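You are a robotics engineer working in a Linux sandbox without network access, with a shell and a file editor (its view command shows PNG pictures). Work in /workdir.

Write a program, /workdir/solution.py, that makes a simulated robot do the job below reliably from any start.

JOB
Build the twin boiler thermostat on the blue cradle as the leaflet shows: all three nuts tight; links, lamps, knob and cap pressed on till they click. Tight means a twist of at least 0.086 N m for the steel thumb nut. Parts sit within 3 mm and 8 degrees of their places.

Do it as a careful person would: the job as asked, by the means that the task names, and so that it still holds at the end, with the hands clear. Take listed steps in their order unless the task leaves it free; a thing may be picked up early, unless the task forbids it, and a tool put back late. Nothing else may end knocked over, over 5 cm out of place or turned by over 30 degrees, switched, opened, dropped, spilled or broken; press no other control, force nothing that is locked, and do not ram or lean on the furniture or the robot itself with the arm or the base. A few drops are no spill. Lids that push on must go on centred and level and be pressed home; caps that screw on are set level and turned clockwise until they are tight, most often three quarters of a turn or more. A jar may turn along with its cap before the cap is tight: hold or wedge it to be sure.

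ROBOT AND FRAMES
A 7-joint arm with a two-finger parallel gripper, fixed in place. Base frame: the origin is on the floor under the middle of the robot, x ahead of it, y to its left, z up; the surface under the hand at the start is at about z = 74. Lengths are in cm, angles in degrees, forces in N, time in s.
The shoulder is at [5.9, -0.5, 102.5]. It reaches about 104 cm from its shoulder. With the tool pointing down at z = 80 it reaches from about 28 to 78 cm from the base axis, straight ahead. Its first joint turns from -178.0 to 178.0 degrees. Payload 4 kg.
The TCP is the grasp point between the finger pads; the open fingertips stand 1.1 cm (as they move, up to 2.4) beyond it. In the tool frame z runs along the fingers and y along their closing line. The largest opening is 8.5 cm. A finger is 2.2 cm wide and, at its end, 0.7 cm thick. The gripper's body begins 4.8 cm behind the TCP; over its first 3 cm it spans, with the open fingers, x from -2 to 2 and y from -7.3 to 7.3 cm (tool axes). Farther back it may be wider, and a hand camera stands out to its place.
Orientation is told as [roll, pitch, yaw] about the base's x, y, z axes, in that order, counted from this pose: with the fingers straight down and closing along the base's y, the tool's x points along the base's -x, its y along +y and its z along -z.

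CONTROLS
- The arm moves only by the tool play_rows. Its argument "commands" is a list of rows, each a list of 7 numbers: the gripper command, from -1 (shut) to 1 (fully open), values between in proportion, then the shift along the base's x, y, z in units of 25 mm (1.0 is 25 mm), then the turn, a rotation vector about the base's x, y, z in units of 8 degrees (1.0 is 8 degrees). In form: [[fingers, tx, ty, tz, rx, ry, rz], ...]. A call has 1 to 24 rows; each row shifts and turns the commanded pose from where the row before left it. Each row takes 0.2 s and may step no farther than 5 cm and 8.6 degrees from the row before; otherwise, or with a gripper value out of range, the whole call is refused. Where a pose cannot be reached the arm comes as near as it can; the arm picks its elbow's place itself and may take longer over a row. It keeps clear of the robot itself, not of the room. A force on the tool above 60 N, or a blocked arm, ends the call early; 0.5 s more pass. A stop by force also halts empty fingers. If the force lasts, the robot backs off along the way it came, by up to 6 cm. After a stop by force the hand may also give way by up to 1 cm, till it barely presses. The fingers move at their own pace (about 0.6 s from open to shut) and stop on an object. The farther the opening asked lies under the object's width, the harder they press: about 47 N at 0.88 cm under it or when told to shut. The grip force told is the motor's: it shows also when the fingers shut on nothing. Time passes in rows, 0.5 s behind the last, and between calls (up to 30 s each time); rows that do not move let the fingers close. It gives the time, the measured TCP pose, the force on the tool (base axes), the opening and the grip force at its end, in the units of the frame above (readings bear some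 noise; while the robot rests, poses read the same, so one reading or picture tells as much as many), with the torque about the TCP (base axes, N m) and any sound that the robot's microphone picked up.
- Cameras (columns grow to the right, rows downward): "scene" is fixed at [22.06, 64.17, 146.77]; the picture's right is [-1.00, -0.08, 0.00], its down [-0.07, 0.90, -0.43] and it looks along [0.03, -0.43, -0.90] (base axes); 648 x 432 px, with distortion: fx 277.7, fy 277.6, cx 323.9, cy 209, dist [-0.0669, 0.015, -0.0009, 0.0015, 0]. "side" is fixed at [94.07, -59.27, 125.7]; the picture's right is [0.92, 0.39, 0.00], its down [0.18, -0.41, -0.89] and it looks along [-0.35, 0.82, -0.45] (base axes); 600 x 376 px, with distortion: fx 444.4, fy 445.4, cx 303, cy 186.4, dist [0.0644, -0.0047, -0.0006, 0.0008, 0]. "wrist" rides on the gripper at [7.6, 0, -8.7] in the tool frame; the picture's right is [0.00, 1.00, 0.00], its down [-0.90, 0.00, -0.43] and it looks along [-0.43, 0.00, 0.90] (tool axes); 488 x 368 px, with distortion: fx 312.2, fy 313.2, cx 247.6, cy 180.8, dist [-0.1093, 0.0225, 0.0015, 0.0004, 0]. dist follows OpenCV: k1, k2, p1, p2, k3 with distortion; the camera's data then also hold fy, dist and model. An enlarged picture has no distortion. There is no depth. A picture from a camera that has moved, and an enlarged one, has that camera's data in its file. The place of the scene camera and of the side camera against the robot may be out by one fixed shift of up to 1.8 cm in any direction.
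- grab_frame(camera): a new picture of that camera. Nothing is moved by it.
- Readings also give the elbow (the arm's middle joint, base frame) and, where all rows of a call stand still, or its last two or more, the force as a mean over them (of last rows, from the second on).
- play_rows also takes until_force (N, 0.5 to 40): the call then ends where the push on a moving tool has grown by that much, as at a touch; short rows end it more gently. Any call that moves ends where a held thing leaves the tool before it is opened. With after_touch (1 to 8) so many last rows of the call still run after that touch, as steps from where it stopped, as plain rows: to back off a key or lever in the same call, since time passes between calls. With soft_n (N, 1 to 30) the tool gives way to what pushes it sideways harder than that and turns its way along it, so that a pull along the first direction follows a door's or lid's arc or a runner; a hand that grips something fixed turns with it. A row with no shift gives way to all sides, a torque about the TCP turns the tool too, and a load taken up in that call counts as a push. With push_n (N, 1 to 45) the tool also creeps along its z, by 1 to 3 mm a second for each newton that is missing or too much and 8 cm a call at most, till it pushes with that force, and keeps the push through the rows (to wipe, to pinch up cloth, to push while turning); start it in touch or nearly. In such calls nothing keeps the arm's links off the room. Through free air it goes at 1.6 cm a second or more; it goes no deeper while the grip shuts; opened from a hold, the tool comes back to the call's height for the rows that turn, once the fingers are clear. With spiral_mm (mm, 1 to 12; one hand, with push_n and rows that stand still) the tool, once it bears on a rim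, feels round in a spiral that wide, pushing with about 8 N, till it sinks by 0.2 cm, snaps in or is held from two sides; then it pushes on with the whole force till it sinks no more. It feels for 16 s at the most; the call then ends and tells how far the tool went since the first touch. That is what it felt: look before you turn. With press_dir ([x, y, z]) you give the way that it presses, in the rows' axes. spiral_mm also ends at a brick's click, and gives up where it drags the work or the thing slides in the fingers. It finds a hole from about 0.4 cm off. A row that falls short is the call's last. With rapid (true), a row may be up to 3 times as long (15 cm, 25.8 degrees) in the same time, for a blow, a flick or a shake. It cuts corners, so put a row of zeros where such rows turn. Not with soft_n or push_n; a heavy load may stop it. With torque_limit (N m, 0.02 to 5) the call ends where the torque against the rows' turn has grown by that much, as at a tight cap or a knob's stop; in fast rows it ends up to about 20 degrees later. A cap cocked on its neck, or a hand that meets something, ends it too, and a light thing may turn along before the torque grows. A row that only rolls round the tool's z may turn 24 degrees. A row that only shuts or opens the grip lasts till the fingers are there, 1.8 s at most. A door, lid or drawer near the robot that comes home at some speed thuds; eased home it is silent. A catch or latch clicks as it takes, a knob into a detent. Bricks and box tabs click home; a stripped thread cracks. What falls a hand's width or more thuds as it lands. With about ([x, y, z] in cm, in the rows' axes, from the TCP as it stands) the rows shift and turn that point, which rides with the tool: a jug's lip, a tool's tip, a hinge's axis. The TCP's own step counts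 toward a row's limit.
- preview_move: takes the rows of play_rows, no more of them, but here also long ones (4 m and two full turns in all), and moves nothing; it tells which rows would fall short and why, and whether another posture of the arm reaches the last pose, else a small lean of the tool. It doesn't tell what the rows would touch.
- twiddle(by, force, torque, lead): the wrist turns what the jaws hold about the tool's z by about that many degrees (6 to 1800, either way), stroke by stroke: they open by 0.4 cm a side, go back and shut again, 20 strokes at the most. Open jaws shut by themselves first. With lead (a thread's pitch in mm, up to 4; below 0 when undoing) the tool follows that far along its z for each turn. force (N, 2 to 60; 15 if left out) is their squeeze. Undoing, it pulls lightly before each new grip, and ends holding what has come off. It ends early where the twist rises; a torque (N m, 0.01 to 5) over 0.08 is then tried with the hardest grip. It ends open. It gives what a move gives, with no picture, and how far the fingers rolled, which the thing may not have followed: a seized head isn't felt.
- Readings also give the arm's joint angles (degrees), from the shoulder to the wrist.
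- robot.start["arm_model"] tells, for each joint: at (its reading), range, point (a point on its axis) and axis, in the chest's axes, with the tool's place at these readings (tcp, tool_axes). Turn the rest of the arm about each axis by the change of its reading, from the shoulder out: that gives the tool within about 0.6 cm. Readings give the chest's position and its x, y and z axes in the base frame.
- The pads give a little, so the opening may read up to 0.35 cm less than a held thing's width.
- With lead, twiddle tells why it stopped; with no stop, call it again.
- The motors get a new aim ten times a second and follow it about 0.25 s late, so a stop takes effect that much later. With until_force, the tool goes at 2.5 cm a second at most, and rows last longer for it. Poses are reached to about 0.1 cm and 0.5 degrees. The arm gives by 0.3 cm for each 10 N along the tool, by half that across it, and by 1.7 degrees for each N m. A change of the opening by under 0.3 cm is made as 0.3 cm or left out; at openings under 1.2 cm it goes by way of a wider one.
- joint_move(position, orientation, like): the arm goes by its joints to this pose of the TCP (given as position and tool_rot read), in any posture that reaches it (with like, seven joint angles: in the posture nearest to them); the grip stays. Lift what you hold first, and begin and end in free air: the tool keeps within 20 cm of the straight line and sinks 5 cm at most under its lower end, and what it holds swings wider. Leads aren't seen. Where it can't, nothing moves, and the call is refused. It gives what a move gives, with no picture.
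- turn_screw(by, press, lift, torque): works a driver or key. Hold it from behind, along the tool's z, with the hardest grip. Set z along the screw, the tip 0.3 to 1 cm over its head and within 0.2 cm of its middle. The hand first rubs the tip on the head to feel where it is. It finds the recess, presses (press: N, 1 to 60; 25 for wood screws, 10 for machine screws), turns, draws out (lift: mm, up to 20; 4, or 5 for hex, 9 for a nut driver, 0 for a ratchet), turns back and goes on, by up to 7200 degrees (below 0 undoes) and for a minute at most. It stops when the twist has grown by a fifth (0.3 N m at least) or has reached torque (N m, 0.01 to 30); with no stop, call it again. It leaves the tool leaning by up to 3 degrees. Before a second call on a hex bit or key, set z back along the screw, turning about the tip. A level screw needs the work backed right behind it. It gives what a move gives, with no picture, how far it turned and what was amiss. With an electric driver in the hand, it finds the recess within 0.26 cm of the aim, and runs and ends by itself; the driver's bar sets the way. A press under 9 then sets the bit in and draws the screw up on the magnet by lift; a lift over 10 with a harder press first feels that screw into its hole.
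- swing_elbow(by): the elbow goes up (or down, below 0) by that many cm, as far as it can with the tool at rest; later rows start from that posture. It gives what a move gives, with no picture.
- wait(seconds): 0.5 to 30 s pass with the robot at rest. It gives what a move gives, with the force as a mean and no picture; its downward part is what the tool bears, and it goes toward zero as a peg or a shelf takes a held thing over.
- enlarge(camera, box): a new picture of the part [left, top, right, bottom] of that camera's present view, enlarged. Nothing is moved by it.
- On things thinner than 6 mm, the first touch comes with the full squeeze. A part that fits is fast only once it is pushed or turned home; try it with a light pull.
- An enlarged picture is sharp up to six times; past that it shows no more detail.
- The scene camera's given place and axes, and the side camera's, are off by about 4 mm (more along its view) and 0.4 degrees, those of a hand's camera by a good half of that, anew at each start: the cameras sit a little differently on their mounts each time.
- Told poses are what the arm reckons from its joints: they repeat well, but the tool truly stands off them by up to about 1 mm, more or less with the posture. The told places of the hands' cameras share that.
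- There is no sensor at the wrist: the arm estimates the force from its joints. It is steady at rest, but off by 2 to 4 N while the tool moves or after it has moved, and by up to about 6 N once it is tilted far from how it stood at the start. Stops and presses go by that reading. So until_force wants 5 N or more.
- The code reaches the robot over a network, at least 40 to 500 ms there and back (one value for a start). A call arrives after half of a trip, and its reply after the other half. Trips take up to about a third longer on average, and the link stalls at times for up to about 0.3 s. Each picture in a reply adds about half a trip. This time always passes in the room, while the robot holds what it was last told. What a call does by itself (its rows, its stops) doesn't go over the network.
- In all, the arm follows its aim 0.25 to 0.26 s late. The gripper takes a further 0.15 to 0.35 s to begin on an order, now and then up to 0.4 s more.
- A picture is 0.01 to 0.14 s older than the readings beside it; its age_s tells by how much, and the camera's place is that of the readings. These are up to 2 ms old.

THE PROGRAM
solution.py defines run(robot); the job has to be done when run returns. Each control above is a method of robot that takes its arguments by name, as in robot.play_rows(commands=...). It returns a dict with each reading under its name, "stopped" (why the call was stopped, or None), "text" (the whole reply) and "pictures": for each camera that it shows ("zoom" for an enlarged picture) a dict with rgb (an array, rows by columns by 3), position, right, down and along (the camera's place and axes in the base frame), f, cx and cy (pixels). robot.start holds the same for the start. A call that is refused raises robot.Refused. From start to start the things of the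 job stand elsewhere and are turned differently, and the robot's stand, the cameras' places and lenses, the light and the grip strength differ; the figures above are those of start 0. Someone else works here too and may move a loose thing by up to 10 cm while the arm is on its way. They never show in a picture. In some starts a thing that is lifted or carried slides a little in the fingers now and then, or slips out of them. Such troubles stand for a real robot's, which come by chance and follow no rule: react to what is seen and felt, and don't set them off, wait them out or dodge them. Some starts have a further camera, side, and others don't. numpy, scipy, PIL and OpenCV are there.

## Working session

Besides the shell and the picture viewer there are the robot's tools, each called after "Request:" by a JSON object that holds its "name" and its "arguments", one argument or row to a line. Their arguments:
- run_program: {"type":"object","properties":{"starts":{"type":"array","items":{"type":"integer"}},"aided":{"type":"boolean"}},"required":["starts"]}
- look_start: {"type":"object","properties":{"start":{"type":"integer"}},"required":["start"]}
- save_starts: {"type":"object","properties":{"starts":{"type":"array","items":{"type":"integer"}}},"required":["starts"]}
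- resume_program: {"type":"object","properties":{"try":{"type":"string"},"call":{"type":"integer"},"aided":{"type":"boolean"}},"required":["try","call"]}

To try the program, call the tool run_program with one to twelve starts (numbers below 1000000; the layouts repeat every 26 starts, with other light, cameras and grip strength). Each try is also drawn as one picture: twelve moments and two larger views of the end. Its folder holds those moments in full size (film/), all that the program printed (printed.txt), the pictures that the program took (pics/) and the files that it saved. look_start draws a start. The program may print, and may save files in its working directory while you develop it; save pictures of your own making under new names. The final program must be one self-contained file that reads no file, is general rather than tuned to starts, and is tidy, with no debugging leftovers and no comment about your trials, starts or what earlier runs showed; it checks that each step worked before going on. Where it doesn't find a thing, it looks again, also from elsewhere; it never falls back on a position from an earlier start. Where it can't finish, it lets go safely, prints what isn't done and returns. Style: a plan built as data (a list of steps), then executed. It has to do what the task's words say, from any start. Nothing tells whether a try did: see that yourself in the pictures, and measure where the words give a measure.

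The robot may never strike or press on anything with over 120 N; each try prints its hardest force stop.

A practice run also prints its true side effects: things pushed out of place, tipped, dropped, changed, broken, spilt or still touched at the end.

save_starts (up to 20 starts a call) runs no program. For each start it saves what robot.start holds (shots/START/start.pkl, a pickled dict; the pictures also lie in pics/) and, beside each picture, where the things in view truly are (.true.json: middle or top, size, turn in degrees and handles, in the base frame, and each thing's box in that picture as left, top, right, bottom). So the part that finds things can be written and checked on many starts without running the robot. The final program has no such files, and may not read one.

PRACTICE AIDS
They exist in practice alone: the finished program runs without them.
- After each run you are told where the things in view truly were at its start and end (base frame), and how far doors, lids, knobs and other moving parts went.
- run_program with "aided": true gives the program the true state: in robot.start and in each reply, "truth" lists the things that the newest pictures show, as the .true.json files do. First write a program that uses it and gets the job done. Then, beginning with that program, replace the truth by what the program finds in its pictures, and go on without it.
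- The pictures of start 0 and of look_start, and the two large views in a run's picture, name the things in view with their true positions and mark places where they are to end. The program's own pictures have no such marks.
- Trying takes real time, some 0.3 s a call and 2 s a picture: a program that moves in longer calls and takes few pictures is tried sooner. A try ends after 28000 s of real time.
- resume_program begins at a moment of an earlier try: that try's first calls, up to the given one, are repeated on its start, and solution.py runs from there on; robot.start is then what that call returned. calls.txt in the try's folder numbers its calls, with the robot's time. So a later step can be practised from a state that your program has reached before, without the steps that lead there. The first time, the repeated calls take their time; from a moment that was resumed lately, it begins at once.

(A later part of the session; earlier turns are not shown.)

```bash
cd /workdir; cat src/a_geometry.py src/b1_parts.py src/b2_kinds.py
```

```text
import functools
import itertools
from collections import namedtuple

import cv2
import numpy as np
from scipy.spatial import ConvexHull
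from scipy.spatial.transform import Rotation

# ---------------------------------------------------------------------------------------------
# Poses (4 x 4 matrices, cm) and shapes (unions of convex solids)
# ---------------------------------------------------------------------------------------------
X, Y, Z = np.eye(3)


def unit(v):
    v = np.asarray(v, float)
    return v / np.maximum(np.linalg.norm(v, axis=-1, keepdims=True), 1e-12)


def norm(v):
    return float(np.linalg.norm(v))


def pose(rot=None, at=(0, 0, 0)):
    T = np.eye(4)
    T[:3, 3] = at
    if rot is not None:
        T[:3, :3] = rot
    return T


def shift(x=0.0, y=0.0, z=0.0):
    return pose(at=(x, y, z))


def turn(axis, degrees):
    return pose(cv2.Rodrigues(unit(axis) * np.radians(degrees))[0])


def inv(T):
    return pose(T[:3, :3].T, -T[:3, :3].T @ T[:3, 3])


def apply(T, points):
    """Points moved by one pose, or by each of many."""
    if T.ndim == 2:
        return np.asarray(points) @ T[:3, :3].T + T[:3, 3]
    return points @ T[..., :3, :3].swapaxes(-1, -2) + T[..., None, :3, 3]


def moved(T, by):
    return pose(T[:3, :3], T[:3, 3] + by)


def distance(A, B):
    return norm(A[:3, 3] - B[:3, 3])


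def turn_between(A, B):
    """The rotation vector (degrees, outer axes) that takes A's orientation to B's."""
    return Rotation.from_matrix(B[:3, :3] @ A[:3, :3].T).as_rotvec(degrees=True)


def stepped(T, steps, axes, pivot):
    """T after each step: a shift along the axes and a rotation vector about them, through the pivot."""
    steps = np.atleast_2d(steps)
    R = Rotation.from_rotvec(steps[:, 3:] @ axes.T, degrees=True).as_matrix()
    poses = np.tile(np.eye(4), (len(steps), 1, 1))
    poses[:, :3, :3] = R @ T[:3, :3]
    poses[:, :3, 3] = R @ (T[:3, 3] - pivot) + pivot + steps[:, :3] @ axes.T
    return poses


def spun(T, rotvec, about):
    """T turned by a rotation vector (degrees, outer axes) about a point."""
    R = cv2.Rodrigues(np.radians(np.asarray(rotvec, float)))[0]
    return pose(R @ T[:3, :3], R @ (T[:3, 3] - about) + about)


def swing(a, b):
    """The smallest rotation vector (degrees) that takes direction a to direction b."""
    axis = np.cross(a, b)
    if norm(axis) < 1e-6 and np.dot(a, b) < 0:
        axis = np.cross(a, X if abs(a[0]) < 0.9 else Y)
    return unit(axis) * angle(a, b)


def angle(a, b):
    return float(np.degrees(np.arccos(np.clip(np.dot(unit(a), unit(b)), -1, 1))))


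def heading(v):
    return float(np.degrees(np.arctan2(v[1], v[0])))


def wrap(degrees, period=360.0):
    return (degrees + period / 2) % period - period / 2


class Solid:
    """A convex solid lofted through rings of points, each counter-clockwise about the loft.

    A bevelled solid has a core, whose edges run along the middle of the bevels.
    """

    def __init__(self, colour, rings, core=None):
        self.colour, self.core = colour, core
        self.rings = rings = np.asarray(rings, float)
        after = np.roll(rings, -1, axis=1)
        sides = unit(np.cross((after - rings)[:-1] + (after - rings)[1:],
                              np.diff(rings + after, axis=0)))
        cap = np.broadcast_to(unit(np.cross(rings[0], after[0]).sum(0)), rings[:1].shape)
        faces = np.concatenate([-cap, sides, cap])
        self.edges = np.concatenate([
            np.stack([rings, after, faces[:-1], faces[1:]], 2).reshape(-1, 4, 3),
            np.stack([rings[:-1], rings[1:], np.roll(sides, 1, axis=1), sides], 2).reshape(-1, 4, 3)])
        self.points = rings.reshape(-1, 3)
        normals = np.concatenate([-cap[0, :1], cap[0, :1], sides.reshape(-1, 3)])
        self.planes = np.c_[normals, (normals @ self.points.T).max(1)]

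    def placed(self, T):
        return Solid(self.colour, apply(T, self.rings), self.core and self.core.placed(T))


def block(colour, xs, ys, zs, bevel=0.0):
    """A box; a single number stands for a range that is symmetric about zero."""
    (x0, x1), (y0, y1), (z0, z1) = [sorted(r) if np.ndim(r) else (-r, r) for r in (xs, ys, zs)]

    def ring(z, inset, cut=0.0):
        a, b, c, d = x0 + inset, x1 - inset, y0 + inset, y1 - inset
        if not cut:
            return [(a, c, z), (b, c, z), (b, d, z), (a, d, z)]
        return [(a + cut, c, z), (b - cut, c, z), (b, c + cut, z), (b, d - cut, z),
                (b - cut, d, z), (a + cut, d, z), (a, d - cut, z), (a, c + cut, z)]

    core = Solid(colour, [ring(z0 + bevel / 2, bevel / 2), ring(z1 - bevel / 2, bevel / 2)])
    if not bevel:
        return core
    return Solid(colour, [ring(z0, bevel, 0.002), ring(z0 + bevel, 0, bevel),
                          ring(z1 - bevel, 0, bevel), ring(z1, bevel, 0.002)], core)


def circle(radius, z, at=(0, 0), sides=20, phase=0.0):
    """A round outline, or with 12 sides or fewer a polygon with its corners on that radius."""
    t = np.arange(sides) * 2 * np.pi / sides + np.radians(phase)
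    if sides > 12:
        radius = radius * (1 + (np.pi / sides) ** 2 / 3)
    return np.c_[at[0] + radius * np.cos(t), at[1] + radius * np.sin(t), np.full(sides, z)]


def rod(colour, profile, at=(0, 0), sides=20, phase=0.0):
    """A solid of revolution about z from (radius, z) pairs."""
    return Solid(colour, [circle(r, z, at, sides, phase) for r, z in profile])


def mark(outline, normal=Z):
    """The edges of a hole or a print on a face."""
    outline = np.asarray(outline, float)
    normals = np.broadcast_to(np.asarray(normal, float), outline.shape)
    return np.stack([outline, np.roll(outline, -1, axis=0), normals, normals], 1)


class Shape:
    """Solids, with the edges that a camera can see and the planes that bound them."""

    def __init__(self, solids, marks=(), faint=()):
        self.solids = list(solids) + list(faint)
        groups = [(s.edges, 1.0, 0.0 if s.core else 1.0) for s in solids]
        groups += [(s.core.edges, 0.0, 0.3) for s in solids if s.core] + [(m, 0.0, 1.0) for m in marks]
        self.edges = np.concatenate([g[0] for g in groups])
        self.rim_weight, self.face_weight = (
            np.concatenate([np.full(len(g[0]), g[k]) for g in groups]) for k in (1, 2))
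        bend = (self.edges[:, 2] * self.edges[:, 3]).sum(1)
        self.face_weight[(bend > np.cos(np.radians(52))) & (self.rim_weight > 0)] = 0
        self.planes = np.concatenate([s.planes for s in self.solids]).astype(np.float32)
        self.first_plane = np.cumsum([0] + [len(s.planes) for s in self.solids[:-1]])
        self.points = np.concatenate([s.points for s in self.solids])
        self.low, self.high = self.points.min(0), self.points.max(0)
        self.middle = (self.low + self.high) / 2
        self.radius = np.linalg.norm(self.points - self.middle, axis=1).max()

    def skin(self):
        """Points spread over the outer surface, with their normals and colours."""
        hulls = [ConvexHull(s.points) for s in self.solids]
        corners = np.concatenate([h.points[h.simplices] for h in hulls])
        normals = np.concatenate([h.equations[:, :3] for h in hulls])
        colours = np.concatenate([[s.colour] * len(h.simplices) for s, h in zip(self.solids, hulls)])
        areas = np.linalg.norm(np.cross(corners[:, 1] - corners[:, 0], corners[:, 2] - corners[:, 0]), axis=1)
        for colour in set(colours):
            areas[colours == colour] /= np.sqrt(areas[colours == colour].sum())
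        dice = np.random.default_rng(0)
        k = dice.choice(len(areas), 1200, p=areas / areas.sum())
        points = np.einsum("nc,nci->ni", dice.dirichlet([1, 1, 1], len(k)), corners[k])
        outer = self.distance(points + 0.01 * normals[k]) > 0
        return points[outer], normals[k][outer], colours[k][outer]

    def wire(self):
        """Points along all edges, close enough together to show where the shape meets another."""
        a, b = self.edges[:, 0], self.edges[:, 1]
        counts = (np.linalg.norm(b - a, axis=1) / 0.3).astype(int) + 1
        points = np.concatenate([np.linspace(p, q, n + 1) for p, q, n in zip(a, b, counts)])
        return points[np.unique((points / 0.15).round(), axis=0, return_index=True)[1]]

    def hides(self, T, points, eye, skin=0.02):
        """Which points are hidden from the eye by this shape at pose T."""
        back = inv(T)
        points, eye = apply(back, points), apply(back, eye)
        rays = eye - points
        share = np.clip(((self.middle - points) * rays).sum(1) / (rays * rays).sum(1), 0, 1)
        near = np.linalg.norm(points + share[:, None] * rays - self.middle, axis=1) < self.radius
        hidden = np.zeros(len(points), bool)
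        if near.any():
            room = self.planes[:, 3:] - skin - self.planes[:, :3] @ points[near].T.astype(np.float32)
            rate = self.planes[:, :3] @ rays[near].T.astype(np.float32)
            cross = room / np.where(rate == 0, 1e-9, rate)
            enter = np.maximum.reduceat(np.where(rate < 0, cross, 0), self.first_plane)
            leave = np.minimum.reduceat(np.where(rate >= 0, cross, 1), self.first_plane)
            hidden[near] = (np.maximum(enter, 0) < np.minimum(leave, 1)).any(0)
        return hidden

    def distance(self, points):
        """The distance of points (own frame) from the surface; near corners it comes out less."""
        beyond = self.planes[:, :3] @ points.T.astype(np.float32) - self.planes[:, 3:]
        return np.maximum.reduceat(beyond, self.first_plane).min(0)


def gap(one, other, far=1.0):
    """The room between two (shape, pose) pairs, up to far."""
    if norm(apply(one[1], one[0].middle) - apply(other[1], other[0].middle)) < one[0].radius + other[0].radius + far:
        for (a, A), (b, B) in ((one, other), (other, one)):
            T = inv(B) @ A
            corners = apply(T, a.points)
            if (corners.min(0) > b.high + far).any() or (corners.max(0) < b.low - far).any():
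                break
            points = apply(T, a.wire)
            points = points[((points > b.low - far) & (points < b.high + far)).all(1)]
            far = min(far, b.distance(points).min()) if len(points) else far
    return float(far)


def spaced(points, apart, most):
    """The indices of the first points that lie that far apart."""
    kept, free = [], np.ones(len(points), bool)
    while free.any() and len(kept) < most:
        kept.append(int(free.argmax()))
        free &= np.linalg.norm(points - points[kept[-1]], axis=1) > apart
    return kept
# ---------------------------------------------------------------------------------------------
# The things on the bench and the hand. x runs along the cradle, z up from a thing's seat.
# ---------------------------------------------------------------------------------------------
TABLE = 74.0
BOTH = (-1, 1)
CORNERS = list(itertools.product(BOTH, BOTH))


def loft(colour, sections):
    """A solid through rectangles, given with rising z as (z, x range, y range)."""
    return Solid(colour, [block(colour, xs, ys, (z, z + 1)).rings[0] for z, xs, ys in sections])


def fingertip(opening):
    """How far the fingertips stand beyond the TCP."""
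    return np.sqrt(5.75 ** 2 - (opening / 2 - 0.57) ** 2) - 3.37


def pads(opening):
    tip = fingertip(opening)
    arc = [(0.61 + 0.49 * np.cos(a), tip - 0.49 + 0.49 * np.sin(a)) for a in np.radians(range(0, 91, 30))]
    face = [(-1.1, tip - 3.75)] + [(-x, z) for x, z in arc] + arc[::-1] + [(1.1, tip - 3.75)]
    pad = Solid("dark", [[(x, opening / 2 + y, z) for x, z in face] for y in (0.02, 0.68)])
    return [pad, pad.placed(turn(Z, 180))]


def fingers(opening):
    """The fingers behind their pads, and the palm."""
    tip, gap = fingertip(opening), opening / 2
    crank = np.radians(33.3) - np.arcsin((gap - 0.57) / 5.75)
    knee, knee_z = 3.76 + 3.17 * np.cos(crank), 3.17 * np.sin(crank) - 8.39
    finger = [loft("black", [(tip - 4.9, 1.1, (gap + 0.2, gap + 3.1)), (tip - 0.65, 0.75, (gap + 0.6, gap + 1.3))]),
              loft("black", [(-9.5, 1.95, (0.7, knee - 0.5)), (knee_z, 1.95, (0.7, knee)),
                             (tip - 3.9, 1.45, (gap + 0.15, gap + 2.7))])]
    palm = loft("black", [(-10.4, 1.95, 4.2), (-7.2, 1.95, 4.2), (-4.85, 1.9, 1.8)])
    return finger + [s.placed(turn(Z, 180)) for s in finger] + [palm]


WRIST = [rod("black", [(4.5, -35), (4.5, -14), (4.0, -10.2)], sides=10),
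         block("black", (-5.4, -2.9), 1.7, (-12.3, -8.4)), block("white", (0, 8), 4.6, (-17.2, -13.4)),
         loft("black", [(-13.0, (3, 8), 1.0), (-10.3, (6.2, 10.0), 2.4), (-8.2, (7.7, 8.9), 2.4)])]


@functools.lru_cache(maxsize=None)
def hand_shape(opening, with_pads=True, with_wrist=True):
    return Shape(fingers(opening) + pads(opening) * with_pads + WRIST * with_wrist)


def cradle_shape():
    solids = [block("blue", 12.02, 4.04, (0, 0.8), 0.12)]
    for s in BOTH:
        solids += [block("blue", (8.0 * s, 9.25 * s), 3.0, (0.7, 5.48)),
                   block("white", (6.68 * s, 10.87 * s), 3.55, (5.43, 6.2))]
    for s, t in CORNERS:
        solids += [block("black", (10.3 * s, 10.86 * s), (1.57 * t, 3.56 * t), (6.18, 6.88)),
                   block("black", (8.94 * s, 10.4 * s), (2.98 * t, 3.56 * t), (6.18, 6.88))]
    return Shape(solids)


def rack_shape():
    walls = [block("wood", (x - 0.5, x + 0.5), 2.55, (0.3, 5.4)) for x in (-13.9, -5.7, 13.9)]
    holes = [(-12, 0.51), (-8, 0.51), (-3.6, 0.62), (0.8, 0.62), (5.8, 0.34), (11.6, 0.34)]
    return Shape([block("wood", 14.42, 2.6, (5.3, 6.18)), block("wood", 14.4, 3.5, (0, 0.4))],
                 [mark(circle(r, 6.18, (x, 0))) for x, r in holes], walls)


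def tray_shape():
    return Shape([block("red", 14.43, 9.93, (0, 0.4))]
                 + [block("red", 14.43, (9.08 * s, 9.93 * s), (0.3, 1.35)) for s in BOTH]
                 + [block("red", (13.6 * s, 14.43 * s), 9.93, (0.3, 1.35)) for s in BOTH])


def leaflet_shape():
    return Shape([block("white", 20.9, (0, 0.3), (0, 30.0)).placed(turn(X, -30)),
                  block("white", 20.9, (0.2, 19.0), (0, 0.2))])


def stud(x, radius, shoulder, top):
    return [rod("steel", [(radius, 0.9), (radius, shoulder)], (x, 0), 16),
            rod("steel", [(0.247, shoulder - 0.1), (0.247, top - 0.148), (0.153, top)], (x, 0), 16)]


def plate_shape():
    low = [block("dark", (x * s - 0.12, x * s + 0.12), 1.5, (0.9, 2.2)) for x in (1.03, 4.77) for s in BOTH]
    for s, t in CORNERS:
        low += [block("dark", (6.54 * s, 8.54 * s), (1.35 * t, 2.11 * t), (0.9, 1.48)),
                block("dark", (8.835 * s, 9.635 * s), (1.24 * t, 1.86 * t), (0.9, 2.4))]
    return Shape([block("dark", 10.17, 2.888, (0, 0.972))] + stud(0, 0.357, 4.4, 6.105)
                 + stud(-5.71, 0.4, 6.2, 7.4) + stud(5.71, 0.4, 6.2, 7.4),
                 [mark(circle(0.683, 0.972, (2.9 * s, 0))) for s in BOTH], low)


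def sleeve_shape():
    return Shape([rod("brass", [(0.5, 0), (0.59, 0.12), (0.59, 5.3)]),
                  rod("brass", [(0.993, 5.2), (0.993, 6.04), (0.948, 6.08)], sides=6)],
                 [mark(circle(0.507, 6.08, sides=6))])


def gland_shape():
    round_parts = [rod("black", [(0.534, -0.666), (0.688, -0.52), (0.688, 0)]),
                   rod("black", [(1.163, 0), (1.163, 0.952)], sides=6, phase=30),
                   rod("black", [(0.895, 0.5), (0.895, 1.642), (0.743, 1.932), (0.38, 2.052)])]
    level = shift(z=1) @ turn(Y, 90)
    return Shape([block("black", 0.145, 1.493, (0, 2.0), 0.05)] + [s.placed(level) for s in round_parts],
                 [mark(apply(level, circle(0.38, 2.052, sides=14)), X)])


def terminal_shape():
    pins = [rod("brass", [(0.2, 1.0), (0.2, 2.49), (0.11, 2.6)], (0, 0.7 * s), 14) for s in BOTH]
    ports = [mark(apply(shift(0.708 * s, y, 0.99) @ turn(Y, 90), circle(0.25, 0, sides=14)), s * X)
             for s in BOTH for y in (-1.1, 0, 1.1)]
    return Shape([block("white", 0.708, 1.806, (0, 1.8), 0.1)] + pins,
                 ports + [mark(circle(0.186, 1.8, (0, 1.5 * s), 14)) for s in BOTH])


def thermostat_shape(colour, stem):
    return Shape([block(colour, 1.7, 2.1, (0, 2.2), 0.11), block("steel", 1.5, 2.15, (2.2, 2.6), 0.04),
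                  rod("copper", [(0.18, -4.95), (0.295, -4.8), (0.295, 0.1)], sides=16)] + stem)


def hood_shape():
    holes = [(-8.2, 0.51), (-5.7, 0.29), (-2.9, 0.38), (2.9, 0.568), (5.7, 0.29), (8.2, 0.51)]
    label = [(-3.9, -2.9, 1.7), (3.9, -2.9, 1.7), (3.9, -2.9, 3.87), (-3.9, -2.9, 3.87)]
    rings = [rod(colour, [(1.14, 5.58), (1.14, 5.602)], (x, 0)) for colour, x in (("green", -8.2), ("red", 8.2))]
    mouth = [(9.9, 2.6, 0), (-9.9, 2.6, 0), (-9.9, -2.6, 0), (9.9, -2.6, 0)]
    return Shape([block("white", 10.2, 2.9, (0, 5.6))] + rings,
                 [mark(circle(r, 5.602, (x, 0))) for x, r in holes] + [mark(label, -Y), mark(mouth, -Z)])


def lamp_shape(colour):
    return Shape([rod(colour, [(0.747, 0.33), (0.747, 1.19), (0.502, 1.44)]), rod("steel", [(0.75, 0), (0.75, 0.33)]),
                  rod("black", [(0.385, -1.07), (0.486, -0.97), (0.486, 0.1)])], [mark(circle(0.502, 1.44))])


def link_shape():
    seams = [mark([(0.54 * s, -1.3, 0.913), (0.54 * s, 1.3, 0.913)], s * X)[:1] for s in BOTH]
    return Shape([loft("orange", [(0, 0.54, 1.3), (1.47, 0.54, 1.3), (1.53, 0.48, 1.24)])], seams)


SHAPES = {
    "bench": Shape([block("bench", 60, (0, 70), (-3, 0))]),
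    "cradle": cradle_shape(), "rack": rack_shape(), "tray": tray_shape(), "leaflet": leaflet_shape(),
    "plate": plate_shape(), "sleeve": sleeve_shape(), "gland": gland_shape(), "terminal": terminal_shape(),
    "link": link_shape(),
    "control": thermostat_shape("pink", [rod("brass", [(0.5, 2), (0.5, 3.42), (0.44, 3.48)]),
                                         rod("brass", [(0.3, 2), (0.3, 5.93), (0.2, 6.05)], sides=16)]),
    "limiter": thermostat_shape("cream", [rod("steel", [(0.5, 2), (0.5, 5.4), (0.44, 5.46)]),
                                          rod("red", [(0.224, 5), (0.224, 5.93)], sides=14)]),
    "bar": Shape([block("brown", 4.4, 1.0, (0, 0.79))],
                 [mark(circle(r, z, (x, 0)), s * Z) for x, r in ((-2.9, 0.574), (0, 0.293), (2.9, 0.574))
                  for z, s in ((0, -1), (0.79, 1))]),
    "nut": Shape([rod("steel", [(0.71, 0), (0.765, 0.06), (0.765, 0.98)])],
                 [mark(circle(0.28, 0.98, sides=14)), mark(circle(0.28, 0, sides=14), -Z)]),
    "hood": hood_shape(), "green lamp": lamp_shape("green"), "red lamp": lamp_shape("red"),
    "knob": Shape([rod("navy", [(1.8, 0), (1.8, 0.247)], sides=28), rod("navy", [(1.19, 0.1), (1.19, 1.77), (1.0, 1.93)]),
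                   rod("white", [(0.805, 1.91), (0.805, 1.932)])]),
    "cap": Shape([rod("black", [(0.887, 0), (0.887, 1.66), (0.678, 1.88)])], [mark(circle(0.678, 1.88))]),
}


# A pinch closes along an axis of the thing, at that width, on a face or a line. The face is the
# ranges of x, y and z that the pads may touch. Without an axis it closes from any side.
Pinch = namedtuple("Pinch", "axis width face")


def pinch(axis, width, xs=0.0, ys=0.0, zs=0.0):
    return Pinch(axis, width, np.array([r if np.ndim(r) else (-r, r) for r in (xs, ys, zs)], float))


def thermostat_pinches(stem):
    return [pinch(Y, 4.25, xs=1.5, zs=(0.2, 2.6)), pinch(X, 3.4, ys=1.9, zs=(0.2, 2.1)), stem]


# The fold is how often a thing looks the same in a turn about its z; a round thing has 0.
# Decks are the heights on it at which other things may lie. A dial is round, but keeps its turn.
# A reversible thing is the same upside down.
Kind = namedtuple("Kind", "count fold pinches decks dial reversible", defaults=[(), (), False, False])
KINDS = {
    "bench": Kind(1, 1, decks=[0.0]), "cradle": Kind(1, 2, decks=[0.8, 6.2]), "tray": Kind(1, 2, decks=[0.4]),
    "rack": Kind(1, 1, decks=[6.18]), "leaflet": Kind(1, 1),
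    "hood": Kind(1, 1, [pinch(Y, 5.8, xs=10, zs=(0, 5.6))], [5.6]),
    "plate": Kind(1, 2, [pinch(Y, 5.78, xs=10, zs=(0, 0.97))], [0.97]),
    "control": Kind(1, 2, thermostat_pinches(pinch(None, 0.6, zs=(3.5, 5.9)))),
    "limiter": Kind(1, 2, thermostat_pinches(pinch(None, 1.0, zs=(2.6, 5.4)))),
    "bar": Kind(1, 2, [pinch(Y, 2.0, xs=4.4, zs=(0, 0.79))], reversible=True),
    "sleeve": Kind(2, 6, [pinch(Y, 1.72, xs=0.5, zs=(5.2, 6.05)), pinch(None, 1.18, zs=(0.2, 5.2))]),
    "knob": Kind(1, 0, [pinch(None, 2.38, zs=(0.25, 1.77)), pinch(None, 3.6, zs=(0, 0.25))], dial=True),
    "link": Kind(2, 2, [pinch(Y, 2.6, xs=0.55, zs=(0, 1.47)), pinch(X, 1.11, ys=1.3, zs=(0, 1.47))]),
    "terminal": Kind(2, 2, [pinch(Y, 3.61, xs=0.6, zs=(0.1, 1.7)), pinch(X, 1.42, ys=1.7, zs=(0.1, 1.7))]),
    "gland": Kind(2, 1, [pinch(Y, 2.98, xs=0.15, zs=(0, 2.0)), pinch(X, 2.7, (0.7, 0.7), 0.4, (0.6, 1.4))],
                  reversible=True),
    "green lamp": Kind(1, 0, [pinch(None, 1.49, zs=(0.1, 1.19))]),
    "red lamp": Kind(1, 0, [pinch(None, 1.49, zs=(0.1, 1.19))]),
    "cap": Kind(1, 0, [pinch(None, 1.77, zs=(0, 1.66))]),
    "nut": Kind(3, 0, [pinch(None, 1.58, zs=(0.04, 0.94))], reversible=True),
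}
RACK_HOLES = {"green lamp": [(-12, 6.18)], "red lamp": [(-8, 6.18)], "sleeve": [(-3.6, 0.98), (0.8, 0.98)],
              "control": [(5.8, 6.18), (11.6, 6.18)], "limiter": [(5.8, 6.18), (11.6, 6.18)]}


class Thing:
    def __init__(self, name, at):
        self.name, self.kind, self.shape, self.pose = name, KINDS[name], SHAPES[name], at
        self.built_in = self.examined = self.turned = False
        self.shunned, self.put_down, self.dragged_from = [], [], []

    @property
    def middle(self):
        return apply(self.pose, self.shape.middle)


def bodies(things, without=()):
    """The shapes and poses of what stands on the bench, which is always the first of the things."""
    return [(thing.shape, thing.pose) for thing in things[1:] if thing not in without]


def inland(points, things):
    """How far points lie inside the edges of the bench."""
    bench = things[0]
    points = apply(inv(bench.pose), points)
    return np.minimum(points - bench.shape.low, bench.shape.high - points)[..., :2].min(-1)


@functools.lru_cache(maxsize=None)
def mass_centre(name):
    solids = SHAPES[name].solids
    return np.average([s.points.mean(0) for s in solids], 0, [ConvexHull(s.points).volume for s in solids])


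Rest = namedtuple("Rest", "pose steadiness")


def same_side_up(name, A, B):
    fold = KINDS[name].fold or 72
    return max(apply(turn(Z, 360 * k / fold), A[2, :3]) @ B[2, :3] for k in range(fold)) > 0.985


@functools.lru_cache(maxsize=None)
def rests(name):
    """The ways a thing lies on a level top, each with the angle by which it must lean to fall."""
    kind, hull, centre = KINDS[name], ConvexHull(SHAPES[name].points), mass_centre(name)
    found = []
    for plane in sorted(hull.equations, key=lambda plane: plane[2]):
        up = -plane[:3]
        T = shift(z=-plane[3]) @ spun(np.eye(4), swing(up, Z), np.zeros(3))
        if any(same_side_up(name, T, rest.pose) for rest in found):
            continue
        points, (x, y, z) = apply(T, hull.points), apply(T, centre)
        foot = points[points[:, 2] < 0.03, :2].astype(np.float32)
        steadiness = np.degrees(np.arctan2(cv2.pointPolygonTest(cv2.convexHull(foot), (x, y), True), z))
        if steadiness > 5 and (up[2] > -0.1 or not kind.reversible):
            found.append(Rest(T if kind.fold else like(name, T, T), steadiness))
    return found if kind.pinches else found[:1]


@functools.lru_cache(maxsize=None)
def twins(name):
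    """The turns about its z that make no difference to a thing."""
    count = 1 if KINDS[name].dial else KINDS[name].fold or 24
    return np.array([turn(Z, 360 * k / count) for k in range(count)])


def like(name, T, model):
    """Of the poses that look like T, the one that is turned most like the model.

    A round thing that lies on its side has its y level.
    """
    if KINDS[name].reversible and T[2, 2] < -0.2:
        T = T @ shift(z=SHAPES[name].high[2]) @ turn(X, 180)
    fold, x = KINDS[name].fold, T[:3, :3].T @ model[:3, :2]
    spin = heading([x[0, 0] + x[1, 1], x[1, 0] - x[0, 1]] if fold or abs(T[2, 2]) > 0.7 else T[2, :2])
    return T @ turn(Z, spin - wrap(spin, 360 / fold) if fold else spin)


def lowest(shape, T):
    return apply(T, shape.points)[:, 2].min()


def levelled(name, T, things):
    """T laid exactly as the thing rests, if it nearly lies so on the bench or on another thing."""
    shape = SHAPES[name]
    middle = apply(T, shape.middle)
    ups = [apply(turn(Z, a), up) for up in [Z] + [rest.pose[2, :3] for rest in rests(name)]
           for a in np.arange(0, 360, 360 / (KINDS[name].fold or 360))]
    up = T[:3, :3] @ max(ups, key=lambda up: up @ T[2, :3])
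    flat = spun(T, swing(up, Z), middle)
    for dock in (t.pose @ shift(x, 0, z) for t in things if t.name == "rack" for x, z in RACK_HOLES.get(name, ())):
        if distance(dock, T) < 1 and T[2, 2] > 0.997:
            return moved(flat, (dock[2, 3] - flat[2, 3]) * Z)
    levels = [TABLE] + [t.pose[2, 3] + z for t in things[1:] for z in t.kind.decks
                        if (np.abs(apply(inv(t.pose), middle)) < t.shape.high)[:2].all()]
    drops = [z - level for level in levels for z in (lowest(shape, flat), flat[2, 3])[:1 + (flat[2, 2] > 0.999)]]
    drop = min(drops, key=abs)
    return moved(flat, -drop * Z) if abs(drop) < 0.5 and angle(up, Z) < 2 + 3 / shape.radius else None
```

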